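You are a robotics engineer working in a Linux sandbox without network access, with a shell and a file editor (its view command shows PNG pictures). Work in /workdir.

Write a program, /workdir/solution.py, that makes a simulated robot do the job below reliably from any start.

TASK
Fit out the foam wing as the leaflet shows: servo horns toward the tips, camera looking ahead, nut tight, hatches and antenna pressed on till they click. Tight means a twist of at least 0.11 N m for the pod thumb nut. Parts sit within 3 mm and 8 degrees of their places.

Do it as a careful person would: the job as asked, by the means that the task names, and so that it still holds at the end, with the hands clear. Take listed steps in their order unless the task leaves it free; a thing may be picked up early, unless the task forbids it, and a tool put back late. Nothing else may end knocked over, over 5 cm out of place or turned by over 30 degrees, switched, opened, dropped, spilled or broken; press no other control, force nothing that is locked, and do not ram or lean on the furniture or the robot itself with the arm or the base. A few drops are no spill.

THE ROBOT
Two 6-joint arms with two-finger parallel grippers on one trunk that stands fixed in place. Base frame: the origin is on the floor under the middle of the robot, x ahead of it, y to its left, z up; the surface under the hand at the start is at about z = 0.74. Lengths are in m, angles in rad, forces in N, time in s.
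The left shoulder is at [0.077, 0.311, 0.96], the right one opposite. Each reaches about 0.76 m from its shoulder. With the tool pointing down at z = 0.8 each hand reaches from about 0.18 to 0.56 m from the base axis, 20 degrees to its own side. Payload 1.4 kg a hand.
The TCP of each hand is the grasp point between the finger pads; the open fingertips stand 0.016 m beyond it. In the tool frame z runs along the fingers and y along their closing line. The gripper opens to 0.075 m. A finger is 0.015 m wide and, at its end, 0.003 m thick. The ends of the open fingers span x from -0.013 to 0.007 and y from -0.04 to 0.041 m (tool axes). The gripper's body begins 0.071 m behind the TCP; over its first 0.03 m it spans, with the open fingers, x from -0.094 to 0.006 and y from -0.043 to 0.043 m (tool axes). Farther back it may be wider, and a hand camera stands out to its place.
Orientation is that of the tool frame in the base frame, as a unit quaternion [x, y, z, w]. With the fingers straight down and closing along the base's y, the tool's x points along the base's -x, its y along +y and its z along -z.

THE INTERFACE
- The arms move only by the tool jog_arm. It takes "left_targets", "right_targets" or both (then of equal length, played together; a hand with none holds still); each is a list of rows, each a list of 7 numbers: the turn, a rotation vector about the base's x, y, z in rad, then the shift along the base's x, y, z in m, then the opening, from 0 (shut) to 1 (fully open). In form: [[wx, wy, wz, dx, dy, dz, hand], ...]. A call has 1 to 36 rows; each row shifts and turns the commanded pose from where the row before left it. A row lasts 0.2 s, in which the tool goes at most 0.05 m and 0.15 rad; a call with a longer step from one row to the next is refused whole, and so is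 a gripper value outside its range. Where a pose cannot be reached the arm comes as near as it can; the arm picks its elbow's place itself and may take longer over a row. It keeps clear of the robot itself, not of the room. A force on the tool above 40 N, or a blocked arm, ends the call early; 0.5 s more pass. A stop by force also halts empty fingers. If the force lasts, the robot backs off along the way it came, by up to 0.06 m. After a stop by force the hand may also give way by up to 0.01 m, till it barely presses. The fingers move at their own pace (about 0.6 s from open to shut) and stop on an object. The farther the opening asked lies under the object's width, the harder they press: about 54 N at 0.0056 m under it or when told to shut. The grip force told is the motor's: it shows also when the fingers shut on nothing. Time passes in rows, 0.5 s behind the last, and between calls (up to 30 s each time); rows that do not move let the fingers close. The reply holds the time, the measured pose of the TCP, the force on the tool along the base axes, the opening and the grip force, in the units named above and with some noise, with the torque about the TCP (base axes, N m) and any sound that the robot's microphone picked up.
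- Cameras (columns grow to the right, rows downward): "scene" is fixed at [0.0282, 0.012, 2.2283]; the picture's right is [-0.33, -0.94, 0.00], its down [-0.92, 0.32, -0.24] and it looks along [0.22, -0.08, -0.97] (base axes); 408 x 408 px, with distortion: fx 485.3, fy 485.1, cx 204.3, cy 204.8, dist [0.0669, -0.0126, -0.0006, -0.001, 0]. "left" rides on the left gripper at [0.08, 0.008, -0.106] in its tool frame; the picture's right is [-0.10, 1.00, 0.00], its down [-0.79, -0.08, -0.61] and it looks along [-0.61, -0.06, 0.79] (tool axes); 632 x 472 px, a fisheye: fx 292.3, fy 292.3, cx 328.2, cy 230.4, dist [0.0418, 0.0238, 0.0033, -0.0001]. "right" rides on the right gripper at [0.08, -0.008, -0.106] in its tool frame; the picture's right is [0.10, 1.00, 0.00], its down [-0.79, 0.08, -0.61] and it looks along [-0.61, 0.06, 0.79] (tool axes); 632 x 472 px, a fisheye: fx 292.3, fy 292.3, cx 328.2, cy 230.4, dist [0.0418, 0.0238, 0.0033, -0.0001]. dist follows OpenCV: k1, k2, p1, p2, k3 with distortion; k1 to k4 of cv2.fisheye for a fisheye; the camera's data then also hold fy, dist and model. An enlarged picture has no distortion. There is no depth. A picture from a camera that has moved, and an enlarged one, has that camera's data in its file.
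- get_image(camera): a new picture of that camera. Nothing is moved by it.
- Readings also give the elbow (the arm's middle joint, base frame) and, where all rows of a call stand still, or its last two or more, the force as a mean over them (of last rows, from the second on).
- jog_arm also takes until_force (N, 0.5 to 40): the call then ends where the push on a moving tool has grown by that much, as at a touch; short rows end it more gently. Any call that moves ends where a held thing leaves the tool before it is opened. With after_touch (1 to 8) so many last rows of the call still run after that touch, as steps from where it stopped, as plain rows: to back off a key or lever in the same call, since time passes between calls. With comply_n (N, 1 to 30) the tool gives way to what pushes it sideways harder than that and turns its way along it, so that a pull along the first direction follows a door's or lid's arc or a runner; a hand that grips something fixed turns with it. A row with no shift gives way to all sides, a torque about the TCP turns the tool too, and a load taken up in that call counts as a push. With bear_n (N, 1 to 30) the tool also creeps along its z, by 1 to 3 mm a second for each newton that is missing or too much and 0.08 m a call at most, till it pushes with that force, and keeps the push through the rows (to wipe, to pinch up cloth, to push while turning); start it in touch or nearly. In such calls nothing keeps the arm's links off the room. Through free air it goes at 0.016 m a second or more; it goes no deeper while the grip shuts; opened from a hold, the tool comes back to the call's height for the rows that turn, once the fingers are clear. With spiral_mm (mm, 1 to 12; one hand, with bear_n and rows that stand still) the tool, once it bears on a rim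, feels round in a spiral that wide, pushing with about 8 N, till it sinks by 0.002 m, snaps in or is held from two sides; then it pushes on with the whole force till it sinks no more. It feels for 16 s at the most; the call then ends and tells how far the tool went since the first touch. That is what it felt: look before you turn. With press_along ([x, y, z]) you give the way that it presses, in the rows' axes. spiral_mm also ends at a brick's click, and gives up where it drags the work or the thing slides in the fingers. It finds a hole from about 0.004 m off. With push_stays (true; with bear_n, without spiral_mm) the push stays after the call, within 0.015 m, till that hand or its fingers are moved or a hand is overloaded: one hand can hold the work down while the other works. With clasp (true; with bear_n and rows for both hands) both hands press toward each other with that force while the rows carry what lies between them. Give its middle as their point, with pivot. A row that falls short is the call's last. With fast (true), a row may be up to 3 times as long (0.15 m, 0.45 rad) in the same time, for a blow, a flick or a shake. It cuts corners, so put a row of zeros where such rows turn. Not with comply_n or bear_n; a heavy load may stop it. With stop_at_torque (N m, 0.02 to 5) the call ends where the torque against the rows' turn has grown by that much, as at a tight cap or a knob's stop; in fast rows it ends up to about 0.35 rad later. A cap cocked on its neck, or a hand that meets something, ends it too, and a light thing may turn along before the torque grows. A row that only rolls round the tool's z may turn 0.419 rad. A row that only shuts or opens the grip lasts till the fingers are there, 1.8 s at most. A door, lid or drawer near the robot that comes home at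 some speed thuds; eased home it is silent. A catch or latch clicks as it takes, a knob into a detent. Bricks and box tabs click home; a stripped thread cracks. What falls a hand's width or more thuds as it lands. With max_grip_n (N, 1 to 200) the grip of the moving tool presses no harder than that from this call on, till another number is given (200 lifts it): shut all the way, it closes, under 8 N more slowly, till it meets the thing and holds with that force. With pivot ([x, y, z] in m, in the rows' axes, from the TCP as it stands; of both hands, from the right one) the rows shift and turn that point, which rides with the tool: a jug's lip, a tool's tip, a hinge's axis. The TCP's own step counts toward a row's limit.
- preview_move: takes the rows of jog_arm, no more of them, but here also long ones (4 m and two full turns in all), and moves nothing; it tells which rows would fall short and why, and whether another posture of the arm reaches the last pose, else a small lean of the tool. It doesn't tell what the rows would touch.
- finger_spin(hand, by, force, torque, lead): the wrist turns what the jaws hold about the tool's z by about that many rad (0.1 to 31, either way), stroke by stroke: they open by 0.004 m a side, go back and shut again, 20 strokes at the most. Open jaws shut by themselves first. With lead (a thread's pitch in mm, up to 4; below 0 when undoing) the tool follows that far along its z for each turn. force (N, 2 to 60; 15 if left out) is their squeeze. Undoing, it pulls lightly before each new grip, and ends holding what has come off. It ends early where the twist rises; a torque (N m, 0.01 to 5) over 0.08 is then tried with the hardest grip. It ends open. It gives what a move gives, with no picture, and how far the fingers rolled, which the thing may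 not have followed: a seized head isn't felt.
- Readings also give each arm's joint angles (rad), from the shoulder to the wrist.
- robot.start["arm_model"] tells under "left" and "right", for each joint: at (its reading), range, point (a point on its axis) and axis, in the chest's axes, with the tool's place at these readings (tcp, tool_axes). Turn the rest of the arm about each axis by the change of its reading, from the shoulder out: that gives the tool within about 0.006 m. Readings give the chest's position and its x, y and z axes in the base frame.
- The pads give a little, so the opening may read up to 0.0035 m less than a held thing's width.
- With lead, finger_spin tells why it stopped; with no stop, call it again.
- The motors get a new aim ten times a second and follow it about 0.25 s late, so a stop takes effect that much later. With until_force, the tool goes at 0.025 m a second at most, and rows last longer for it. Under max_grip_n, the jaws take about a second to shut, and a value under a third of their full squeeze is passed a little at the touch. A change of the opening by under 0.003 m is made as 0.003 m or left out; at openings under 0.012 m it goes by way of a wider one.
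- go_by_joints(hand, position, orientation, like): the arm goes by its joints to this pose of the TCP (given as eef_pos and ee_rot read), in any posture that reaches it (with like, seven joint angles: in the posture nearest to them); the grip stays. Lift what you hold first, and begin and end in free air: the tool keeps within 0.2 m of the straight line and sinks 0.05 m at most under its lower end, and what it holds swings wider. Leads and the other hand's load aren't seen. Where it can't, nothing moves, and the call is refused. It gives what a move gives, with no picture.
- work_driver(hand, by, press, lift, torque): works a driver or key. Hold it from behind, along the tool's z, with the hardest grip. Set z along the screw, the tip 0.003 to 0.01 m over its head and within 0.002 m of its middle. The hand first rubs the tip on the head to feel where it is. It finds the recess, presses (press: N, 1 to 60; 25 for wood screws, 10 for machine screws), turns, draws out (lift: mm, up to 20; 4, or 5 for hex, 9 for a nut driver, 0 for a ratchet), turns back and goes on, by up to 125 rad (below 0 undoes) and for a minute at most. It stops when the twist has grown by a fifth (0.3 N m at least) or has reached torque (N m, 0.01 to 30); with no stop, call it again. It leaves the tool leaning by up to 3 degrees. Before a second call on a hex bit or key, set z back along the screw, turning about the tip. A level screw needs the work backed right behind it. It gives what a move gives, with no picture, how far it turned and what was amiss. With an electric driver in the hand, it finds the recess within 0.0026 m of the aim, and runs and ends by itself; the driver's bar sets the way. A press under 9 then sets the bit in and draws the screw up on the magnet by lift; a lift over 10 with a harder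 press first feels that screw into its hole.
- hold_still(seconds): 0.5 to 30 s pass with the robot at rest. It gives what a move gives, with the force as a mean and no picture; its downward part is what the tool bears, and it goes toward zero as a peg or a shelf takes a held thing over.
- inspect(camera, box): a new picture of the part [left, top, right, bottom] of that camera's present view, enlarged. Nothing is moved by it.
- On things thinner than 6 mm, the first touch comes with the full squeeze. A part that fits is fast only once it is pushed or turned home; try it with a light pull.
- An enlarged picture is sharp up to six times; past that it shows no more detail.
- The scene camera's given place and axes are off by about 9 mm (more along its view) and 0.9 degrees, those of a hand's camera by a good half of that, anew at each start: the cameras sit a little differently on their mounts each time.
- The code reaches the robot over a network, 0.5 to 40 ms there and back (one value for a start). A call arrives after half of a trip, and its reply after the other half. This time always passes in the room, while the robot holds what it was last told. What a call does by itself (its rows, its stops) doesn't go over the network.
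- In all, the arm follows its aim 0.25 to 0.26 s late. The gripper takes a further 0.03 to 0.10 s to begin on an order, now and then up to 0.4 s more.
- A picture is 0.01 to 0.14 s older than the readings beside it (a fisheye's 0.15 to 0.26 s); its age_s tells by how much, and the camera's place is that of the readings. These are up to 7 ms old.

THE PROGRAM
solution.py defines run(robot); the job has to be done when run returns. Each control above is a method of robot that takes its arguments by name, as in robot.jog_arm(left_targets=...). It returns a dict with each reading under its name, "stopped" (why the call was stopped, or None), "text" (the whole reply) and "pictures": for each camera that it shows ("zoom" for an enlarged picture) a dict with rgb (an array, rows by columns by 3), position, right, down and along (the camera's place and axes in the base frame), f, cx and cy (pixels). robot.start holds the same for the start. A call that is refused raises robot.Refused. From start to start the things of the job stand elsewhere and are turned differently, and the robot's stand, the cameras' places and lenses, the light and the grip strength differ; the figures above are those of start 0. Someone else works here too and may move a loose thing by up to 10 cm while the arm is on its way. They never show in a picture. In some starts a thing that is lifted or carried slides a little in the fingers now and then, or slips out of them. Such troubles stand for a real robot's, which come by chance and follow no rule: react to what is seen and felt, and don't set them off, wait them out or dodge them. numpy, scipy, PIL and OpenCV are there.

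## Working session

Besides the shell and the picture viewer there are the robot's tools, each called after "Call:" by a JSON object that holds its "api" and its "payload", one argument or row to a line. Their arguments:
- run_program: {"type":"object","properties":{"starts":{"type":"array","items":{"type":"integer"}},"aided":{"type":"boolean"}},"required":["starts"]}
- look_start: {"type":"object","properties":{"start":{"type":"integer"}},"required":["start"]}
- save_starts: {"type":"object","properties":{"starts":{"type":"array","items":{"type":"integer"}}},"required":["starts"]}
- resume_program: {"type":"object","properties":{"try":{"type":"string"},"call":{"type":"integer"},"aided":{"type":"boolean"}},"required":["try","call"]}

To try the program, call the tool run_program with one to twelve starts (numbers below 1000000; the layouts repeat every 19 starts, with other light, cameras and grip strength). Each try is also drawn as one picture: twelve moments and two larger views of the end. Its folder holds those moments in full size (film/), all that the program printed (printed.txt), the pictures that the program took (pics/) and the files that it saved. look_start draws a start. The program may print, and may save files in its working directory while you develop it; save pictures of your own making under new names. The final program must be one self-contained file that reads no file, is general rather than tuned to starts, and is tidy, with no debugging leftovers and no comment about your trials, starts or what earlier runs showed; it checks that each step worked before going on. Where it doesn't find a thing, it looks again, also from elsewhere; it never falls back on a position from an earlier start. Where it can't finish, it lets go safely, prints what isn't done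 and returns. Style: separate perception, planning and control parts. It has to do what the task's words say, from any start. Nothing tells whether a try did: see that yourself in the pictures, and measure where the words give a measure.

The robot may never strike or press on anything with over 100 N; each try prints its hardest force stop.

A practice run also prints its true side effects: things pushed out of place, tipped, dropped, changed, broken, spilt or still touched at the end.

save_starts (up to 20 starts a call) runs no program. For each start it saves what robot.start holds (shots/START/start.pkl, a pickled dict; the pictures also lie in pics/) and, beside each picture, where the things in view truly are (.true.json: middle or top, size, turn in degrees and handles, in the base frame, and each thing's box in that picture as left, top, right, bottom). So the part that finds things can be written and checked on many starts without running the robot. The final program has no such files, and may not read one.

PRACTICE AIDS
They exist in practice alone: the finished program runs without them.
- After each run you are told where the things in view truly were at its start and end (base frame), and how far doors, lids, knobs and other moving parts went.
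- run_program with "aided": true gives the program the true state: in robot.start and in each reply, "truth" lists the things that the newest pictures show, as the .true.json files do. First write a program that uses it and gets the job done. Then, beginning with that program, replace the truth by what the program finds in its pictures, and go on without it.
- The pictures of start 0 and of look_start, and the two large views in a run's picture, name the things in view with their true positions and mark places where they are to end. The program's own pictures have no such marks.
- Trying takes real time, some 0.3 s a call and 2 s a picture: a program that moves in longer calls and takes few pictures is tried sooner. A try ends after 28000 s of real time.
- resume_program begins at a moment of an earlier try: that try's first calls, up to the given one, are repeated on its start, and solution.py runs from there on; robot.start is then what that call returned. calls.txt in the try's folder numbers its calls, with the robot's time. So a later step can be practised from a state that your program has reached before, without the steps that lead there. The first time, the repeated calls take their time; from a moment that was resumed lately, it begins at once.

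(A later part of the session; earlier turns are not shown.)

```bash
cd /workdir; sed -n 294,366p src/k_job.py; cat src/j_arm.py
```

```text
            at = self.steer(arm, part, seat, np.r_[aside, height], lean, 4)
            if np.all(at[:2] * way >= 0.6 * np.abs(way)):
                break
        return at[:2] + 0.5 * way

    def lower_in(self, arm, part, seat, aside, short, lean=(0, 0, 0)):
        """Lowers a held part from the mouth of its seat as far as the fingers can follow; tells whether it is caught."""
        depth, limit = max(short - 3, 0), max(seat.caught - 1.5, short - 0.5)
        at = self.steer(arm, part, seat, np.r_[aside, max(seat.rim - 3, depth - 1)], lean, 4)
        at = self.sink(arm, part, seat, np.r_[at[:2], depth], lean, 6)
        if at[2] > depth + 1 and seat.fit in ("pocket", "slot"):
            at = self.steer(arm, part, seat, np.r_[at[:2] - np.clip(aside, -1, 1), at[2] - 2], lean)
        if seat.fit == "pocket" and limit + 1 > at[2] > max(depth, limit - 3.5):
            self.rig.calibration.loosen("wing", 1.8, 0.5)
            self.look_at_load(arm, part)
            return not self.scene.wing_seen or np.abs(self.misfit(arm, part, seat)[:2]).max() < 2.5
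        return at[2] < limit

    def slot_in(self, arm, part, seat, corner, lean, short):
        """Dips a held part into its slot and lowers it along the slot's end; tells whether it is caught.
        The spar, which the fingers cannot follow far, is let go with its end still dipped."""
        along, across = slot_axes(seat)
        height = seat.rim - (1 if part.name == "fin" else 4)
        if not self.feel_for(arm, part, seat, np.r_[-4 * corner * along, height], lean, across):
            return False
        aside = self.push_to_walls(arm, part, seat, corner * along, height, lean)
        return self.lower_in(arm, part, seat, aside, short, lean * (part.name == "spar"))

    def snap_on(self, arm, part, seat, feeling):
        """Presses a held part home, if need be after feeling for its clips; tells whether it went on."""
        if seat.fit == "clips":
            self.steer(arm, part, seat, np.r_[0, 0, seat.rim - 2], rows=3)
        elif not self.feel_for(arm, part, seat, np.r_[0, 0, seat.rim - 4.5], np.zeros(3), unit((inv(self.scene.wing) @ arm.tool)[:2, 0])):
            return False
        part.clicked = feeling and arm.feel_in(SNAP_FORCES[0]) or arm.press_down(SNAP_FORCES[0])
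        self.rig.calibration.loosen("wing", 2, 0.6)
        if part.clicked:
            return True
        self.look_at_load(arm, part)
        at = self.misfit(arm, part, seat)
        return at[2] < seat.caught - 1.5 and np.linalg.norm(at[:2]) < 2

    def screw_on(self, arm, part, seat):
        """Sets the nut on the stud and gives it a first turn; tells whether it has stayed on."""
        self.steer(arm, part, seat, np.r_[0, 0, seat.caught - 1], rows=3)
        arm.move(*arm.rolls(1)[:36], bear_n=3)
        self.rig.calibration.loosen("wing", 4, 3)
        self.look_at_load(arm, part)
        at = self.misfit(arm, part, seat)
        return np.linalg.norm(at[:2]) < 5 and -2 < at[2] < seat.rim - 0.3

    def hover(self, arm, part, seat):
        """Brings a held part over its seat and measures where it is."""
        hold = self.hold_for(part, seat)
        goal = shift(0, 0, seat.rim + 22 - hold.short) @ hold.tool
        arm.travel(arm.rolls(-1, goal)[:18][-1] if seat.fit == "thread" else goal)
        view = self.look_at_load(arm, part)
        return self.scene.wing_seen or self.scene.find_anew(view, "wing")

    def enter(self, arm, part, seat, hold, corner, feeling):
        """One attempt to bring a held part from over its seat into it; tells whether it is caught."""
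        lean, aims = way_in(seat, corner)
        self.line_up(arm, part, seat, aims, lean)
        if seat.fit == "thread":
            return self.screw_on(arm, part, seat)
        if seat.clicks and arm.tool[2, 2] < -math.cos(UPRIGHT):
            return self.snap_on(arm, part, seat, feeling and seat.fit == "clips")
        if seat.fit == "slot":
            return self.slot_in(arm, part, seat, corner, lean, hold.short)
        aside = self.push_to_walls(arm, part, seat, corner, aims[-1][2] - 0.5, lean) if seat.fit == "pocket" else np.zeros(2)
        return self.lower_in(arm, part, seat, aside, hold.short)

    def insert(self, part, seat):
# ======================================================================================
# Control: the arms and their cameras
# ======================================================================================


class Trouble(Exception):
    """A step did not work as planned."""


class Slip(Trouble):
    """A part has left the fingers."""


class Rig:
    """The robot, with what is known of it and of the scene."""

    def __init__(self, robot):
        self.robot, self.reply, self.clicks = robot, robot.start, 0
        chest = np.array(robot.start["chest position"])
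        kinematics = {hand: Kinematics(robot.start["arm_model"][hand], chest) for hand in HANDS}
        mounts = {hand: inv(tool_pose(robot.start, hand)) @ camera_pose(robot.start["pictures"][hand]) for hand in HANDS}
        self.calibration = Calibration(kinematics, dict(mounts), ["wing"] + [tray.name for tray in TRAYS.values()])
        self.scene = Scene(self.calibration, mounts)
        self.planner = Planner(self.scene)
        self.arms = {hand: Arm(self, hand, Picture(robot.start["pictures"][hand])) for hand in HANDS}

    def call(self, control, **arguments):
        try:
            reply = getattr(self.robot, control)(**arguments)
        except self.robot.Refused as refusal:
            raise Trouble(f"{control} was refused: {refusal}") from refusal
        if "left_eef_pos" in reply:
            self.reply = reply
        self.clicks += any("heard" in line and ("click" in line or "snap" in line) for line in reply["text"].splitlines())
        return reply


class Arm:
    """One arm.  Poses are true ones; the calibration turns them into what the motors read."""
    ROW_SHIFT, ROW_TURN, MOST_ROWS = 45.0, 0.14, 36

    def __init__(self, rig, hand, lens):
        self.rig, self.hand, self.lens = rig, hand, lens
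        self.opening = FULL_OPENING     # as last asked for
        self.grip_width = 0.0           # of what the fingers hold

    @property
    def other(self):
        return next(arm for arm in self.rig.arms.values() if arm is not self)

    @property
    def read(self):
        return tool_pose(self.rig.reply, self.hand)

    @property
    def tool(self):
        return self.rig.calibration.tool(self.hand, self.read)

    @property
    def width(self):
        return 1000 * self.rig.reply[f"{self.hand}_gripper_width"]

    @property
    def force(self):
        return np.array(self.rig.reply[f"{self.hand}_contact_force"])

    def as_obstacles(self):
        part = self.rig.scene.load(self.hand)
        load = [(part.kind.shape, self.tool @ part.frame)] if part else []
        return arm_obstacles(self.rig.calibration.kinematics[self.hand], self.tool, self.width) + load

    def jog(self, steps, **options):
        """Sends steps (shift, rotation vector) as rows; tells why they were stopped, if they were."""
        rows = [[*map(float, step[3:]), *(float(value) / 1000 for value in step[:3]), self.opening / FULL_OPENING] for step in steps]
        for first in range(0, len(rows), self.MOST_ROWS):
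            reply = self.rig.call("jog_arm", **{f"{self.hand}_targets": rows[first:first + self.MOST_ROWS]}, **options)
            self.mind_load()
            if reply["stopped"]:
                return reply["stopped"]
        return None

    def mind_load(self):
        part = self.rig.scene.load(self.hand)
        if part and self.width < max(0.4 * self.grip_width, self.grip_width - 12):
            self.rig.scene.lose(part, self.tool[:3, 3])
            raise Slip(f"the {part.name} slipped out of the fingers")

    def steps_through(self, tools, stride, swing):
        """Even steps from where the arm is through a list of poses."""
        reads = np.array([self.read, *self.rig.calibration.reading(self.hand, np.array(tools))])
        turns = Rotation.from_matrix(reads[:, :3, :3])
        effort = np.maximum(np.linalg.norm(np.diff(reads[:, :3, 3], axis=0), axis=1) / stride,
                            (turns[1:] * turns[:-1].inv()).magnitude() / swing)
        along = np.r_[0, np.cumsum(effort + 1e-6)]
        marks = np.linspace(0, along[-1], math.ceil(along[-1]) + 1)
        places, turns = np.c_[[np.interp(marks, along, column) for column in reads[:, :3, 3].T]].T, Slerp(along, turns)(marks)
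        return np.c_[np.diff(places, axis=0), (turns[1:] * turns[:-1].inv()).as_rotvec()]

    def move(self, *tools, stride=ROW_SHIFT, swing=ROW_TURN, **options):
        return self.jog(self.steps_through(tools, stride, swing), **options)

    def settle(self, tool, tolerance, tries=3):
        """Corrects the arm's place until the fingertips are within a tolerance of where they should be."""
        for _ in range(tries):
            distance, angle = gap(self.tool @ shift(0, 0, TIP), tool @ shift(0, 0, TIP))
            if distance < tolerance and angle < 0.02 * tolerance:
                break
            self.move(tool)

    def route(self, goal):
        return self.rig.planner.route(self.hand, self.tool, goal, max(self.width, self.opening), self.other.as_obstacles())

    def travel(self, goal):
        """Goes to a pose by a route that is clear of everything."""
        if max(gap(self.tool, goal) * np.array([1, 100])) < 4:
            return
        route = self.route(goal)
        if route is None:
            raise Trouble(f"there is no free way for the {self.hand} arm")
        stopped = self.move(*route)
        if stopped or max(gap(self.tool, goal) * np.array([1, 100])) > 25:
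            raise Trouble(f"the {self.hand} arm did not arrive: {stopped or 'it fell short'}")

    def park(self):
        if gap(self.tool, goal := self.rig.planner.parking(self.hand))[0] > 20:
            self.travel(goal)

    def set_opening(self, opening, **options):
        self.opening = float(np.clip(opening, 0, FULL_OPENING))
        self.jog([np.zeros(6)], **options)

    def press_down(self, force):
        """Presses straight down until the force is reached; tells whether something clicked."""
        clicks = self.rig.clicks
        self.jog([np.r_[0, 0, -5, 0, 0, 0]] * math.ceil(force * 0.6 + 2), until_force=force)
        self.rig.calibration.shake(self.hand)
        return self.rig.clicks > clicks

    def feel_in(self, force):
        """Feels a held part onto its post and presses it; tells whether something clicked."""
        clicks = self.rig.clicks
        self.jog([np.zeros(6)] * 8, bear_n=force, spiral_mm=3)
        self.press_down(2)
        return self.rig.clicks > clicks

    def rolls(self, way, tool=None):
        return self.rig.planner.rolls(self.hand, self.tool if tool is None else tool, way, self.width, self.other.as_obstacles())

    def shoot(self, *focuses):
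        """A picture, and an enlarged one of each (point, radius)."""
        time.sleep(0.35)        # pictures are older than the readings
        shots = [self.rig.call("get_image", camera=self.hand)["pictures"][self.hand]]
        back = inv(self.rig.calibration.camera(self.hand, self.read))
        for point, radius in focuses:
            local = apply(back, point)
            if self.lens.holds(local):
                half = int(np.clip(radius / self.lens.pixel_size(local), 53, 200))
                centre = np.clip(self.lens.project(local), half, self.lens.size - half).astype(int)
                box = [*(centre - half).tolist(), *(centre + half).tolist()]
                shots.insert(0, self.rig.call("inspect", camera=self.hand, box=box)["pictures"]["zoom"])
        return shots

    def look(self, *focuses):
        return self.rig.scene.observe(self.hand, self.shoot(*focuses), self.width, self.other.as_obstacles())

    def look_at(self, point, distance, focuses, used=(), ways=DOWN):
        """Goes to where the camera sees a point well and looks; gives None if there is no such place."""
        others = self.other.as_obstacles()
        self.opening = self.opening if self.rig.scene.load(self.hand) else FULL_OPENING
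        choices = [self.rig.planner.viewpoint(self.hand, point, distance * farther, others, used, ways) + (farther,)
                   for farther in (1, 1.25, 1.6, 2)]
        for _, tool, _ in sorted(choices, key=lambda choice: choice[0] + 2.5 * choice[2]):
            if tool is not None and self.route(tool) is not None:
                self.travel(tool)
                return self.look(*focuses)
        return None

    def rise(self, height, way=Z):
        goal = shift(*height * way) @ self.tool
        for _ in range(3):
            self.move(goal, stride=15)
            if (goal - self.tool)[:3, 3] @ way < 12:
                break
```

```bash
cd /workdir; cat src/g_scene.py
```

```text
# ======================================================================================
# Perception: what is known of the scene
# ======================================================================================


@dataclass(eq=False)
class Part:
    name: str                   # of its kind
    bearer: str = None          # a hand, or the wing or tray that it lies on or near; None while it is not found
    frame: np.ndarray = None    # its pose in the bearer's frame
    score: float = 0.0          # how well it has been seen where it is
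    seat: Seat = None           # where it has been put in
    lost_at: np.ndarray = None  # where it was last known to be
    taken_from: np.ndarray = None   # where it lay before it was picked up
    gripped: np.ndarray = None      # its pose in the tool's frame when it was picked up
    blank: list = field(default_factory=list)       # the directions of its faces that showed no lettering
    oriented: bool = False      # whether it is known which face has the lettering
    clicked: bool = False       # whether it was heard to click home
    in_doubt: bool = False      # whether it seems to have slipped in the fingers
    missed: int = 0             # how often the whole table was searched for it in vain
    askew: bool = False         # whether it has to be taken out of its seat again

    @property
    def kind(self):
        return KINDS[self.name]

    @property
    def lies(self):
        return self.bearer is not None and self.bearer not in HANDS


def camera_pose(shot):
    left, _, right = np.linalg.svd(np.array([shot["right"], shot["down"], shot["along"]], float).T)
    return pose(np.array(shot["position"]) * 1000, left @ right)


def tool_pose(reply, hand):
    return pose(np.array(reply[f"{hand}_eef_pos"]) * 1000, Rotation.from_quat(reply[f"{hand}_ee_rot"]).as_matrix())


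PADS = shift(0, 0, TIP - 4)                     # where the fingers pinch a part
IN_PLANE = np.array([1, 0, 1, 0, 1, 0])         # the ways in which a part can slip between them
SLIPS = [np.array([x, 0, z, 0, angle * DEG, 0]) for x, z in ((0, 0), (0, 5), (-5, 0), (5, 0))
         for angle in (0, -12, 12, -25, 25, -40, 40)]


def slipped(frame, slip):
    return PADS @ from_step(slip) @ inv(PADS) @ frame


def slip_between(frame, other):
    """The slip that takes a held part nearest to another pose in the tool's frame."""
    return as_step(inv(PADS) @ other @ inv(frame) @ PADS) * IN_PLANE


def held_doubt(frame, slide, swing):
    """The covariance of a held part's pose, to which the pads leave little freedom across them."""
    carry = adjoint(inv(frame) @ PADS)
    return carry @ spread((slide, 0.6, slide), (0.6, swing, 0.6)) @ carry.T


def nearest_symmetry(kind, frame, other):
    """The turn of a part in one pose that brings it nearest to another pose."""
    return min(kind.symmetries, key=lambda symmetry: gap(frame @ symmetry, other)[1])


def misfit(kind, seat, frame):
    """How a part with this pose in the wing lies off its seat, as a step in the wing's axes."""
    home = seat.frame @ nearest_symmetry(kind, seat.frame, frame)
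    foot = np.r_[0, 0, 0 if frame[2, 2] > 0 else kind.shape.high[2]]
    return np.r_[apply(frame, foot) - apply(home, foot), rotvec(frame @ inv(home))]


def standing_out(part, points):
    """How far some points of a part in a seat lie over their places."""
    home = part.seat.frame @ nearest_symmetry(part.kind, part.seat.frame, part.frame)
    return (apply(part.frame, points) - apply(home, points))[:, 2]


def sits_well(part):
    """Whether a part is down in its seat.  One that lies level in a pocket cannot but be on the floor."""
    off = misfit(part.kind, part.seat, part.frame)
    level = part.seat.fit == "pocket" and np.linalg.norm(off[3:5]) < 5 * DEG and off[2] < 3.3
    return (level or standing_out(part, part.kind.shape.corners).max() < 2.3) and np.linalg.norm(off[:2]) < 2


def ways_to_sit(kind, seat, home, eye):
    """The (pose, covariance) in which a part may be found in its seat, and then stuck on the way there."""
    low, high = kind.shape.low, kind.shape.high
    if seat.fit == "thread":
        yield from ((shift(0, 0, height) @ home, spread((0.2, 0.2, 3), 0.3)) for height in (0.5, 4))
        return
    yield home, resting_doubt(kind, home, 0.6, 1, 2, 2)
    stuck = [shift(0, 0, share * seat.rim) @ home for share in (0.5, 1)]
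    if seat.fit == "pocket":
        sight = eye - home[:3, 3]
        stuck += [shift(*aside, seat.rim) @ home for aside in [seat.rim * sight[:2] / sight[2], *circle(0, 0, 0, 6, 8)[:, :2]]]
    elif seat.kind == "spar":
        stuck += [home @ shift(aside, 0, 0) @ shift(*seat.rim * home[2, :3]) for aside in (-8, -4, 4, 8)]
    for foot, axis in (((low[0], 0, 0), -Y), ((high[0], 0, 0), Y), ((0, low[1], 0), X), ((0, high[1], 0), -X)):
        angles = np.minimum(np.array([1, 0.5]) * seat.rim / np.abs(np.cross(axis, Z) @ (high - low)), 0.5)
        stuck += [home @ shift(*foot) @ turn(axis, angle) @ shift(*-np.array(foot)) for angle in angles]
    yield from ((frame, resting_doubt(kind, frame, 1.5, 2, 2, 4)) for frame in stuck)


class Scene:
    """Where the wing, the trays, the leaflet and the parts are."""

    def __init__(self, calibration, nominal_mounts):
        self.calibration, self.nominal_mounts = calibration, nominal_mounts
        self.parts = [Part(seat.kind) for seat in SEATS]
        self.balance = {}
        self.leaflet = None
        self.wing_seen = False      # whether the latest view bore out the wing's place

    @property
    def wing(self):
        return self.calibration.place("wing")

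    def where(self, part):
        return self.calibration.place(part.bearer) @ part.frame

    def lay(self, part, frame):
        """Notes that a part lies in this pose."""
        middle = apply(frame, part.kind.shape.middle)
        on_wing = self.floor(middle) > TABLE + TRAY_FLOOR or not self.trays()
        part.bearer = "wing" if on_wing else min(self.trays(), key=lambda pair: gap(pair[1], frame)[0])[0].name
        part.frame = inv(self.calibration.place(part.bearer)) @ frame

    def lose(self, part, point):
        part.bearer, part.seat, part.score, part.lost_at = None, None, 0.0, point

    def load(self, hand):
        return next((part for part in self.parts if part.bearer == hand), None)

    def occupant(self, seat):
        return next((part for part in self.parts if part.seat is seat), None)

    def lying(self, *left_out):
        """The (shape, pose) of the parts that lie about or sit in the wing."""
        return [(part.kind.shape, self.where(part)) for part in self.parts if part.lies and part not in left_out]

    def trays(self):
        return [(tray, self.calibration.place(tray.name)) for tray in TRAYS.values() if tray.name in self.calibration.known]

    def holders(self):
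        """The kinds of part that the trays have holders for, each with its pose there."""
        return [(name, place @ frame) for tray, place in self.trays() for name, frame in tray.holders]

    def furniture(self):
        """The (shape, pose) of all that is not a part."""
        things = [(SHELF, np.eye(4))] + [(tray.body, frame) for tray, frame in self.trays()]
        things += [(WING_BODY, self.wing)] if "wing" in self.calibration.known else []
        return things + ([(LEAFLET, self.leaflet)] if self.leaflet is not None else [])

    def floor(self, point):
        """The height of what a part near this point would lie on."""
        for _, frame in self.trays():
            if np.all(np.abs(apply(inv(frame), point)[:2]) < TRAY.high[:2]):
                return TABLE + TRAY_FLOOR
        things = [(WING_BODY, self.wing)] + [(part.kind.shape, self.where(part)) for part in self.parts
                                             if part.seat and not part.kind.slender]
        depths = [shape.entries(apply(inv(frame), (*point[:2], TABLE + 100)), -frame[2:3, :3]).min() for shape, frame in things]
        return TABLE + 100 - min(*depths, 100)

    def ground(self, point, eye):
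        """The height of what a part would lie on that is seen toward this point."""
        floor = self.floor(point)
        return self.floor(eye + (point - eye) * (floor + 8 - eye[2]) / (point[2] - eye[2]))

    def blockers(self, point, radius, *left_out):
        """The (shape, pose, margin) of what may hide the things around a point."""
        shelf = [(SHELF, np.eye(4), 3)] if point[0] - radius < SHELF.high[0] + 30 else []
        return shelf + [(shape, frame, 1) for shape, frame in self.lying(*left_out)
                        if np.linalg.norm(apply(frame, shape.middle) - point) < radius + shape.extent]

    def observe(self, hand, shots, opening, others):
        """Makes a view of a hand's pictures and corrects the calibration by the wing and the trays in it.
        `others` are the (shape, pose) of the other arm."""
        read = camera_pose(shots[-1]) @ inv(self.nominal_mounts[hand])
        self.calibration.travel(hand, read)
        camera = self.calibration.camera(hand, read)
        blockers = [(fingers(round(opening)), inv(self.calibration.mounts[hand]), 1)]
        blockers += [(shape, inv(camera) @ frame, 3) for shape, frame in others if (inv(camera) @ frame)[2, 3] > 60]
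        view = View([Picture(shot, self.balance.get(hand, (1, 1, 1))) for shot in shots], camera, blockers, hand, read)
        if part := self.load(hand):
            self.follow_load(view, part)
        self.wing_seen = "wing" in self.calibration.known and self.register(view, "wing", WING)
        for tray, frame in self.trays():
            if np.linalg.norm((frame - view.camera)[:2, 3]) < 270:      # from farther off, its rim is too fine
                self.register(view, tray.name, TRAY)
        return view

    def register(self, view, name, shape):
        """Fits the wing or a tray about where it is thought to be; tells whether it is there."""
        frame = self.calibration.place(name)
        doubt = 4 * self.calibration.doubt(view.hand, view.read, frame, name) + spread(1, 0.3)
        error = math.sqrt(np.trace(doubt[:3, :3]) + np.trace(doubt[3:, 3:]) * 100 ** 2)
        blockers = self.blockers(frame[:3, 3], shape.extent)
        fit = view.fit(shape, frame, doubt, [reach for reach in (12, 6) if reach < 1.5 * error] + [3, 1.5, 1], blockers)
        for offset in ((0, 0, 0), (14, 0, 0), (-14, 0, 0), (0, 14, 0), (0, -14, 0), (0, 0, 12), (0, 0, -12)):
            if fit.seen > 200 and fit.support < 0.64:
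                wider = doubt + spread((8, 8, 3), (0.5, 0.5, 3))
                other = view.fit(shape, frame @ shift(*offset), wider, (12, 6, 3, 1.5, 1), blockers, frame)
                fit = other if other.seen > 200 and other.support > fit.support + 0.05 else fit
        if fit.seen < 120 or fit.support < 0.6:
            return False
        self.calibration.learn(view.hand, view.read, name, inv(view.camera) @ fit.frame, fit.information)
        view.camera = self.calibration.camera(view.hand, view.read)
        return True

    def find_anew(self, view, name, side=0):
        """Searches a view for the wing, or for a tray on one side of it, without regard to where it was."""
        shape = WING if name == "wing" else TRAY
        frame, _ = search_wing(view) if name == "wing" else search_tray(view, self.wing, side)
        fit = view.fit(shape, frame, spread(20, 5), (18, 12, 6, 3, 1.5), self.blockers(frame[:3, 3], shape.extent))
        if fit.seen < 500 or fit.support < 0.6 or name != "wing" and abs(fit.frame[2, 3] - TABLE) > 18:
            return False
        if name not in self.calibration.known:
            self.calibration.put(name, fit.frame)
        self.calibration.learn(view.hand, view.read, name, inv(view.camera) @ fit.frame, fit.information)
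        view.camera = self.calibration.camera(view.hand, view.read)
        self.wing_seen |= name == "wing"
        return True

    def follow_load(self, view, part):
        """Measures how a hand holds its part."""
        mount = self.calibration.mount(view.hand)
        blockers = view.blockers + [(WING_BODY, inv(view.camera) @ self.wing, -1)]

        def fit_from(slip, slide, swing, reaches):
            guess = slipped(part.gripped, slip_between(part.gripped, part.frame) + slip)
            return fit_shape(view.pictures, part.kind.shape, inv(mount) @ guess, held_doubt(guess, slide, swing), reaches, blockers)

        def merit(fit):
            slip = slip_between(part.frame, mount @ fit.frame)
            return fit.support - 0.01 * np.linalg.norm(slip[:3]) - 0.002 * abs(slip[4]) / DEG

        fit = fit_from(np.zeros(6), *((0.4, 0.7) if part.kind.slender else (1.5, 3)), (2.5, 1.2, 0.7))
        lowest = min(apply(view.camera @ fit.frame, part.kind.shape.corners), key=lambda corner: corner[2])
        if fit.support < part.score - 0.06 and not part.kind.thin and lowest[2] > self.floor(lowest) + 3:
            others = [fit_from(slip, 3, 8, (4, 2.5, 1.2, 0.7)) for slip in SLIPS]
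            other = max((other for other in others if other.seen > 0.7 * fit.seen), key=merit, default=fit)
            part.in_doubt |= fit.support < 0.4 or merit(other) > merit(fit) + 0.02
            fit = other if merit(other) > merit(fit) + 0.02 else fit
        part.score = fit.support
        if fit.support > 0.4:
            part.frame = mount @ fit.frame
        view.blockers.append((part.kind.shape, inv(mount) @ part.frame, 1.5))

    def watch_load(self, view, part, tool):
        """Measures from the side how far a part in the other hand has slipped; tells whether it showed."""
        view = View(view.pictures, view.camera, [entry for entry in view.blockers if entry[0] is not part.kind.shape])
        blockers = self.blockers(tool[:3, 3], 120) + [(WING_BODY, self.wing, -1)]
        best = Fit(None, None)
        for guess in [part.frame] + [slipped(part.gripped, slip) for slip in SLIPS]:
            fit = view.fit(part.kind.shape, tool @ guess, held_doubt(guess, 3, 6), (5, 3, 1.5, 0.8), blockers)
            best = fit if fit.support > best.support + 0.03 else best
            if best.support > 0.75:
                break
        if best.support < 0.5:
            return False
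        part.frame = slipped(part.frame, slip_between(part.frame, inv(tool) @ best.frame))
        part.in_doubt, part.score = False, 0.0
        return True

    def locate(self, view, part, slack=16):
        """Finds a lying part anew near where it is thought to be; tells whether it is there."""
        kind, before = part.kind, self.where(part)
        point = apply(before, kind.spot)
        rest = view.behind(self.lying(part, *[other for other in self.parts if not other.seat]))
        score, frame = settle_on_edges(rest, kind, grounded(kind, before, self.floor(point), view.camera[:3, 3]))
        if score < max(CERTAIN, part.score - 0.03) or not part.oriented:
            other = identify(rest, kind, point, self.floor(point), slack, thorough=True)
            score, frame = other if other[0] > score + 0.02 else (score, frame)
        if score < LIKELY:
            return False
        self.take_in(view, part, score, frame)
        self.read_lettering(view, part)
        return True

    def right(self, part):
        """Takes a fin that leans in a socket or a holder to stand upright, as a grip will make it."""
        if part.seat and sits_well(part):
            part.frame = shift(0, 0, misfit(part.kind, part.seat, part.frame)[2]) @ part.seat.frame
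        for name, frame in self.holders():
            if name == part.name and max(gap(frame, self.where(part)) * np.array([1, 40])) < 7:
                self.lay(part, frame)

    def review(self, view, part):
        """Corrects the poses of the loose parts around a part."""
        for other in self.parts:
            if other.lies and other is not part and not other.seat and gap(self.where(other), self.where(part))[0] < 130:
                frame, seen = self.where(other), view.behind(self.lying(other))
                if seen.colours(apply(frame, other.kind.shape.corners)[None])[1].mean() > 0.7:
                    score, frame = settle_on_edges(seen, other.kind, frame)
                    if score > SURE:
                        self.lay(other, frame)

    def take_in(self, view, part, score, frame):
        """Notes a part's pose.  Of the poses that look alike, it keeps the one that it has had, if any."""
        kind = part.kind
        frame = grounded(kind, frame, min(self.floor(frame[:3, 3]), TABLE + TRAY_FLOOR) - 1.5, view.camera[:3, 3], 0)
        alike = [frame @ a @ b for a in kind.lookalikes for b in kind.symmetries] if part.lies else []
        same = [other for other in alike if max(gap(other, self.where(part)) * np.array([1, 60])) < 15]
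        if same:
            frame = min(same, key=lambda other: gap(other, self.where(part))[1])
        else:
            part.blank, part.oriented = [], False
        part.score = score
        self.lay(part, frame)

    def read_lettering(self, view, part):
        """Tells from a close view which of the poses that look alike is the true one, as far as it shows."""
        if not part.kind.lettering:
            part.oriented = True
            return
        frames = [self.where(part) @ other for other in part.kind.lookalikes]
        view = view.behind(self.lying(part))
        contrasts = [lettering_contrast(view, part.kind, frame) for frame in frames]
        if part.oriented and (contrasts[0] is None or contrasts[0] >= PRINT):
            return
        part.blank += [frame[:3, 2] for frame, contrast in zip(frames, contrasts) if contrast is not None and contrast < PRINT]
        printed = [frame for frame, contrast in zip(frames, contrasts) if contrast is not None and contrast >= PRINT]
        left = printed or [frame for frame in frames if all(frame[:3, 2] @ other < 0.8 for other in part.blank)] or frames[:1]
        self.lay(part, max(left, key=lambda frame: frame[2, 2]))
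        part.oriented = len(left) == 1

    def check_seat(self, view, part):
        """Measures how a part lies at its seat; tells whether it is there."""
        kind, seat = part.kind, part.seat
        home = self.wing @ seat.frame @ nearest_symmetry(kind, seat.frame, part.frame)
        blockers, best, lead = self.blockers(home[:3, 3], 80, part) + [(WING_BODY, self.wing, -1.0)], None, 0.0
        ceiling = 0.7 if part.name == "spar" else 1     # its empty slot looks just like it
        for number, (guess, doubt) in enumerate(ways_to_sit(kind, seat, home, view.camera[:3, 3])):
            fit = view.fit(kind.shape, guess, doubt, (2.5, 1.5, 0.8), blockers)
            sunk = apply(inv(home) @ fit.frame, kind.centre)[2] < kind.centre[2] - 2.5
            if fit.support > lead and fit.seen > 20 and (seat.fit == "thread" or not sunk):
                best, lead = fit, fit.support + 0.03 if number else min(fit.support + 0.1, ceiling)
            if lead > 0.9:
                break
        if best is None or best.support < 0.4 or colour_score(view, kind, best.frame) < 0.1:
            return False
        part.frame, part.score = inv(self.wing) @ best.frame, best.support
        return True

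    def raised_ends(self, view, seat):
        """The sides (1 for the left, -1 for the right) on which the spar stands out of its slot, as a view
        across the slot shows by the black on the foam beside it; None if the view does not tell."""
        ends = []
        for side in (1, -1):
            x, y = np.meshgrid(seat.frame[0, 3] + np.outer((1, -1), np.arange(5.4, 16, 2.4)).ravel(), side * np.arange(66, 106, 2.0))
            colours, shown = view.colours(apply(self.wing, np.stack([x, y, wing_top(x, y)], -1)))
            brightness, rows = colour_features(colours)[0], shown.all(1)
            if rows.mean() < 0.3:
                return None
            ends += [side] * int(np.mean(brightness[rows].min(1) < np.percentile(brightness[rows], 75) - 0.95) > 0.5)
        return ends

    def search(self, view, parts, around):
        """Looks for parts in a view: in the trays' holders first, then wherever their colours show,
        beginning near the point `around`."""
        for name, frame in self.holders():
            part = min((part for part in parts if part.name == name), key=lambda part: part.score, default=None)
            if part and all(gap(other, frame)[0] > 12 for _, other in self.lying()):
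                score, found = settle_on_edges(view, part.kind, frame, self.blockers(frame[:3, 3], 200))
                if gap(found, frame)[0] < 6 and score + 0.15 > max(LIKELY, part.score):
                    self.take_in(view, part, score + 0.15, found)
        grid = table_grid(TABLE + 14, 2.0)
        features, shown = top_view(view, TABLE + 14, 2.0)
        shown &= table_outline((features, shown))
        favour = 1 / (1 + (np.linalg.norm(grid[..., :2] - around[:2], axis=-1) / 220) ** 4)
        for part in sorted(parts, key=lambda part: part.kind.colour in ("black", "white", "gold")):
            if part.score > SURE:
                continue
            rest, spotted = self.views_for(view, part)
            top = features, shown & spotted.unblocked(apply(inv(view.camera), grid))
            for spot in colour_spots(top, 2.0, part.kind, favour, 4 if part.lost_at is None else 7):
                point = np.r_[spot, TABLE + 14]
                score, frame = identify(rest, part.kind, point, self.ground(point, view.camera[:3, 3]), max(9, 0.2 * part.kind.spot_size[2]))
                if score > max(LIKELY, part.score) and not (part.name == "spar" and self.is_near(frame, SEATS[0])):
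                    self.take_in(view, part, score, frame)
                if part.score > SURE:
                    break

    def views_for(self, view, part):
        """The view less what may be mistaken for a part, and the same less all else that has its colour.
        A part that has been lost may have fallen on the wing or on another part."""
        colour, strayed = part.kind.colour, part.lost_at is not None
        others = [(other.kind.shape, self.where(other)) for other in self.parts if other.lies and other is not part
                  and (other.seat or other.score >= SURE) and (other.kind.colour == colour or not strayed)]
        rest = view.behind(others + ([(LEAFLET, self.leaflet)] if self.leaflet is not None else []))
        marks = [(TRAY_LABEL, frame) for _, frame in self.trays()] if colour == "white" else []
        if not strayed or colour in WING_MARKS:
            marks.append((WING_MARKS[colour] if strayed else WING_BODY, self.wing))
        return rest, rest.behind(marks)

    def is_near(self, frame, seat):
        """Whether a part in this pose lies in a seat or at its mouth."""
        off = misfit(KINDS[seat.kind], seat, inv(self.wing) @ frame)
        return np.linalg.norm(off[:2]) < 7 and np.linalg.norm(off[3:]) < 25 * DEG

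    def fell_into(self, view, part, seat):
        """Tells whether a part that has left the fingers has ended in a seat, and notes it if so."""
        home = self.wing @ seat.frame
        if part.name == "spar" or not (self.is_near(self.where(part), seat) if part.lies else math.dist(part.lost_at[:2], home[:2, 3]) < 40):
            return False
        trial = replace(part, bearer="wing", frame=seat.frame, seat=seat)
        if self.check_seat(view, trial) and trial.score > 0.6 and colour_score(view, part.kind, self.where(trial)) > 0.3:
            part.bearer, part.frame, part.seat, part.score = "wing", trial.frame, seat, trial.score
        return part.seat is seat
```

```bash
cd /workdir; sed -n 1,300p src/i_plan.py
```

```text
# ======================================================================================
# Planning: grasps, ways to bring a part to its seat, routes and viewpoints
# ======================================================================================

RAISES = np.array([0, 4, 9, 16, 26, 40.0])      # heights over a grasp at which the hand must be free
LEAST_ROOM = 1.2
GRAZING = -1.5          # the room left where fingertips may touch what a part lies on
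CRUISE_ROOM = 25.0
LEAST_MARGIN = 0.07
TIP_DOWN = DOWNWARD @ shift(0, 0, -TIP)         # an upright tool with its fingertips at the origin
DOWN = (-Z,)            # the directions of a view from above
NUT_OPENING, SOCKET_OPENING = 26, 28
ROLL_STEP = 5 * DEG
CORNER_DEPTH = 4.0      # how much deeper than its middle a part's lowest corner goes into a pocket


@dataclass
class Grasps:
    """Poses of the tool in a part's frame that share their orientation, each with a cost."""
    tools: np.ndarray
    costs: np.ndarray
    width: float


def grasps_toward(kind, grip, closing, approach):
    """Grasps of a pair of faces from one direction, at several places and depths."""
    rotation = np.array([np.cross(closing, approach), closing, approach]).T
    size = np.array(grip.high, float) - grip.low
    narrow = np.sort(np.delete(size, grip.axis))[0]
    spans = [[low + length / 2] if axis == grip.axis else np.arange(low + 0.25, low + length, 0.5)
             for axis, (low, length) in enumerate(zip(grip.low, size))]
    face = np.stack(np.meshgrid(*spans), -1).reshape(-1, 3) @ rotation
    sections, spare = np.array(FINGER_SECTIONS)[::-1].T, max(np.ptp(face[:, 0]) - 11, 0) / 2
    tools, costs = [], []
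    for aside in np.linspace(-spare, spare, 2 * min(math.ceil(spare / 4), 3) + 1) + face[:, 0].mean():
        x = face[:, 0] - aside - 1
        first = face[np.abs(x + 1) < 4, 2].min()
        for bite in (3, 4.5, 6, 8, 11, 15):
            z = face[:, 2] - first - bite + TIP
            held = face[(z < TIP) & (z > -5) & (x < 5) & (x > np.interp(z, sections[0], sections[1]))]
            depth = min(len(held) / 4 / min(narrow, 12), bite)
            if depth > 2.4:
                lever = rotation @ held.mean(0) - kind.centre
                tools.append(pose(rotation @ (aside + 1, face[0, 1], first + bite - TIP), rotation))
                costs.append(0.6 * (5 / depth) ** 2 + 0.5 * np.linalg.norm(lever) / kind.shape.extent + lever[:2] @ lever[:2] / 15 ** 2)
    free = kind.shape.clearance(carried(np.array(tools), hand_spheres(size[grip.axis] + 1)[:, :3]).reshape(-1, 3))
    free = (free.reshape(len(tools), -1) - hand_spheres(0)[:, 3]).min(1) > 0
    order = [number for number in np.argsort(costs) if free[number]]
    return Grasps(np.array(tools)[order], np.array(costs)[order], size[grip.axis]) if order else None


@functools.lru_cache(maxsize=None)
def grasp_families(name):
    """All grasps of a kind of part, less those that only repeat another one by its symmetry."""
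    kind, families = KINDS[name], []
    for grip, sign, angle in itertools.product(kind.grips, (1, -1), np.arange(24) * 15 * DEG):
        closing = sign * np.eye(3)[grip.axis]
        approach = turn(closing, angle)[:3, :3] @ np.roll(closing, 1)
        repeats = any(np.allclose((symmetry @ family.tools[0])[:3, 1:3].T, (closing, approach), atol=0.01)
                      for symmetry in kind.symmetries[1:] for family in families)
        if not repeats and (family := grasps_toward(kind, grip, closing, approach)):
            families.append(family)
    return families


def raised(tools, heights, way=Z):
    """The poses moved along a direction by each of the heights; this adds an axis to the stack."""
    result = np.repeat(tools[..., None, :, :], len(heights), -3)
    result[..., :3, 3] += np.outer(heights, way)
    return result


def way_out(tool):
    """The steepest direction in which open fingers slide off a part."""
    return unit(Z - tool[2, 1] * tool[:3, 1])


def tipped(kind, frame, tool):
    """The move that tips a part onto an edge, from which it falls back, so that its tool leans less."""
    corners, centre, way = apply(frame, kind.shape.corners), apply(frame, kind.centre), unit(tool[:3, 2] * (1, 1, 0))
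    floor = corners[:, 2].min()
    base = ((corners[corners[:, 2] < floor + 1.5] - centre) @ way).max()
    angle = np.clip(math.atan2(base, centre[2] - floor) - 12 * DEG, 0, 30 * DEG)
    move = shift(*centre) @ turn(np.cross(Z, way), angle) @ shift(*-centre)
    return shift(0, 0, floor - apply(move, corners)[:, 2].min()) @ move


@dataclass
class Hold:
    """How a hand takes or leaves a part at one place."""
    hand: str
    frame: np.ndarray       # the part's pose
    symmetry: np.ndarray    # the turn of the part that the grasp refers to
    grasp: np.ndarray
    width: float
    opening: float
    offset: np.ndarray      # takes the part from its pose to where it is let go
    least_room: float

    @property
    def tool(self):
        return self.offset @ self.frame @ self.symmetry @ self.grasp

    @property
    def short(self):
        """How far over its seat the part is let go."""
        return self.offset[2, 3]


@dataclass
class Carry:
    """One way of a part: to a seat, or else to a stop on the table."""
    cost: float = np.inf
    take: Hold = None
    leave: Hold = None
    seat: Seat = None


class Site:
    """Rates the grasps with which a hand can take or leave a part in a given pose."""

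    def __init__(self, planner, hand, kind, families, frame, obstacles, taking, seat=None, least_room=LEAST_ROOM):
        self.planner, self.calibration, self.hand, self.kind, self.families = planner, planner.calibration, hand, kind, families
        self.frame, self.obstacles, self.taking, self.seat, self.least_room = frame, obstacles, taking, seat, least_room
        self.symmetries, self.rated = kind.symmetries if kind else [np.eye(4)], {}
        frames = frame @ np.array(self.symmetries)
        self.bounds = self.reach_cost(frames[:, None] @ np.array([family.tools[0] for family in families]), 0.1)
        self.bound = self.bounds.min(0)

    def reach_cost(self, tools, leniency=0.0):
        margin = self.calibration.margin(self.hand, raised(tools, RAISES[[0, -1]])).min(-1) + leniency
        tilt, skew_grip = np.arccos(np.clip(-tools[..., 2, 2], -1, 1)), np.abs(tools[..., 2, 1])
        cost = 0.8 * (tilt / (45 * DEG)) ** 2 + 40 * np.maximum(0.3 - margin, 0) ** 2 + 2 * skew_grip
        fits = (margin > (LEAST_MARGIN if self.taking or self.least_room > 0 else -0.03)) & (skew_grip < 0.6) & (tilt < 80 * DEG)
        if self.seat:
            lean = -np.sign(tools[..., 2, 0]) * tilt / DEG
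            fits &= (lean > self.seat.leans[0]) & (lean < self.seat.leans[1])
        return np.where(fits, cost, np.inf)

    def options(self, width, tool):
        """The (opening, offset of letting go, cost) to choose from."""
        if self.taking:
            return [(max(width + 2 * slack, 12), np.eye(4), 0) for slack in (4.5, 2.8)]
        if self.seat:
            heights = np.linspace(0, self.seat.caught, 1 + math.ceil(self.seat.caught / 1.8))
            heights = np.r_[heights, self.seat.caught + np.array([1.5, 3])] if self.least_room < 0 else heights
            offsets = [(shift(0, 0, height), 0.5 * share + share ** 4) for height, share in zip(heights, heights / self.seat.caught)]
        elif self.kind.topples and self.frame[2, 2] > 0.9:
            offsets = [(np.eye(4), 0)]
        else:
            offsets = [(np.eye(4), 0), (shift(0, 0, 5), 1.7)]
            offsets += [(shift(0, 0, 2) @ tipped(self.kind, self.frame, tool), 1.5)] if tool[2, 2] > -0.8 else []
        return [(max(width + 4, 12), *entry) for entry in offsets]

    def rate(self, number):
        """For each grasp of a family its cost here and the hold that has this cost."""
        if number not in self.rated:
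            family = self.families[number]
            costs, holds = np.full(len(family.tools), np.inf), [None] * len(family.tools)
            for index in np.argsort(self.bounds[:, number])[:8]:
                if self.bounds[index, number] + 0.3 >= costs.min():
                    break
                symmetry = self.symmetries[index]
                for opening, offset, extra in self.options(family.width, self.frame @ symmetry @ family.tools[0]):
                    tools = offset @ self.frame @ symmetry @ family.tools
                    cost = self.reach_cost(tools) + extra + self.planner.misgivings(self.hand, tools)
                    cost[cost < costs] += self.room_cost(tools[cost < costs], opening, family.width)
                    for better in np.flatnonzero(cost < costs):
                        costs[better] = cost[better]
                        holds[better] = Hold(self.hand, self.frame, symmetry, family.tools[better], family.width, opening, offset,
                                             self.least_room)
            self.rated[number] = costs, holds
        return self.rated[number]

    def room_cost(self, tools, opening, width):
        if not len(tools):
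            return 0
        kinematics = self.calibration.kinematics[self.hand]
        room = self.obstacles.room_for_arm(kinematics, tools, opening, 4)
        if (free := room > self.least_room).any():
            sweep = raised(tools[free], RAISES[1:], way_out(tools[0]))
            room[free] = np.minimum(room[free], self.obstacles.room_for_arm(kinematics, sweep, opening, 4).min(-1))
        room = np.minimum(room, (opening - width) / 2) if self.taking else room
        return np.where(room > self.least_room, (4 - room) ** 2 / 7, np.inf)

    def least(self, number):
        return (self.rate(number)[0] + self.families[number].costs).min()

    def least_with(self, extras, limit):
        """The least cost here, if it is under a limit, with an extra cost for each family."""
        best = np.inf
        for number in np.argsort(self.bound + extras):
            if self.bound[number] + extras[number] < min(best, limit):
                best = min(best, self.least(number) + extras[number])
        return best


def best_carry(source, target, limit=np.inf):
    """The cheapest carry from one site to another that costs less than `limit`."""
    best = Carry(limit)
    bounds = source.bound + target.bound + [family.costs[0] for family in source.families]
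    for number in np.argsort(bounds):
        if bounds[number] >= best.cost:
            break
        if source.least(number) + target.bound[number] < best.cost:
            (take_costs, takes), (leave_costs, leaves) = source.rate(number), target.rate(number)
            costs = take_costs + leave_costs + source.families[number].costs
            if costs.min() < best.cost:
                best = Carry(costs.min(), takes[costs.argmin()], leaves[costs.argmin()], target.seat)
    return best if best.take else Carry()


def cheapest(carries):
    return min(carries, key=lambda carry: carry.cost, default=Carry())


def leaned(foot, wing, step):
    """The move that turns about a point and shifts by a step given in the wing's axes."""
    frame = pose(foot, wing[:3, :3])
    return frame @ from_step(step) @ inv(frame)


def slot_axes(seat):
    """The directions along and across a slot."""
    return np.eye(2) if seat.kind == "fin" else np.eye(2)[::-1]


def way_in(seat, corner):
    """The lean of a part, and the offsets from its seat, with which it comes to the seat's mouth.  It
    dips into a pocket with one corner, and into a slot with one end."""
    body = KINDS[seat.kind].shape.solids[0]
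    if seat.fit == "pocket":
        dip = np.minimum((CORNER_DEPTH / 2 - corner * np.array(seat.rise) / 2) / (body.high[:2] - 1), 15 * DEG)
        aside, heights = -2 * corner, (9, 4, 1.7 - 0.65 * body.radius)
    elif seat.fit == "slot":
        along = slot_axes(seat)[0]
        dip, aside, heights = along * (7 if seat.kind == "fin" else 3) * DEG, -4 * corner * along, (12, 6)
    else:
        dip, aside, heights = np.zeros(2), np.zeros(2), (9, 4, 1.5)
    return np.r_[-corner[1] * dip[1], corner[0] * dip[0], 0], [np.r_[aside, seat.rim + height] for height in heights]


class Planner:
    """Chooses hands, grasps, stops and routes for the scene as it is known."""
    DETOUR = 2.5        # what setting a part down on the way costs

    def __init__(self, scene):
        self.scene, self.calibration = scene, scene.calibration
        self.shunned = []       # the holds that have not worked

    def misgivings(self, hand, tools):
        """What some poses cost for being at the place of one that has not worked, and the more if they are like it."""
        costs = np.zeros(len(tools))
        for hold in self.shunned:
            near = np.linalg.norm(tools[:, :3, 3] - hold.tool[:3, 3], axis=1) < 30
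            alike = np.einsum("nij,ij->n", tools[:, :3, :3], hold.tool[:3, :3]) > 1 + 2 * math.cos(20 * DEG)
            costs += (hold.hand == hand) * near * (0.8 + 1.5 * alike)
        return costs

    def obstacles(self, *left_out):
        return Obstacles(self.scene.furniture() + self.scene.lying(*left_out))

    def sites(self, part, frame, obstacles, taking, seat=None, least_room=LEAST_ROOM):
        return [Site(self, hand, part.kind, grasp_families(part.name), frame, obstacles, taking, seat, least_room) for hand in HANDS]

    def plan(self, part, seat):
        """The first carry of the cheapest way to bring a lying part to its seat."""
        obstacles = self.obstacles(part)
        sources = self.sites(part, self.scene.where(part), obstacles, True)
        targets = self.sites(part, self.scene.wing @ seat.frame, obstacles, False, seat)
        best = cheapest(map(best_carry, sources, targets))
        if best.cost > 2 * self.DETOUR:
            best = cheapest([best, self.by_way_of_stop(part, seat, sources, targets, best.cost - self.DETOUR)])
        if not best.take:
            sources = self.sites(part, self.scene.where(part), obstacles, True, least_room=GRAZING)
            best = self.by_way_of_stop(part, seat, sources, targets, np.inf)
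        return best

    def still_fits(self, part, hold):
        """A planned hold, moved to where the part has now been seen; None if the fingers have no room there."""
        frame = self.scene.where(part)
        frame = frame @ nearest_symmetry(part.kind, frame, hold.frame)
        moved = replace(hold, frame=frame)
        sweep = raised(moved.tool, RAISES, way_out(moved.tool))
        room = self.obstacles(part).room_for_arm(self.calibration.kinematics[hold.hand], sweep, hold.opening, 4).min()
        distance, angle = gap(frame, hold.frame)
        reached = self.calibration.margin(hold.hand, moved.tool) > LEAST_MARGIN / 2
        return moved if distance < 15 and angle < 12 * DEG and reached and room > hold.least_room - 0.8 else None

    def leaving(self, part, width, frame, obstacles, seat=None):
        """The (cost, hold) with which a part, as it is now held, can be left in a pose."""
        family = Grasps(inv(part.frame)[None], np.zeros(1), width)
        costs, holds = Site(self, part.bearer, part.kind, [family], frame, obstacles, False, seat, -0.5).rate(0)
        return costs[0], holds[0]

    def corner_for(self, hold, seat, corner):
        """The corner of a seat to dip into: the given one, unless the arm cannot lean that way."""
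        def margin(corner):
            step = np.r_[2 * corner, seat.rim - hold.short, way_in(seat, corner)[0]]
            tool = leaned(hold.frame[:3, 3], self.scene.wing, step) @ hold.tool
```

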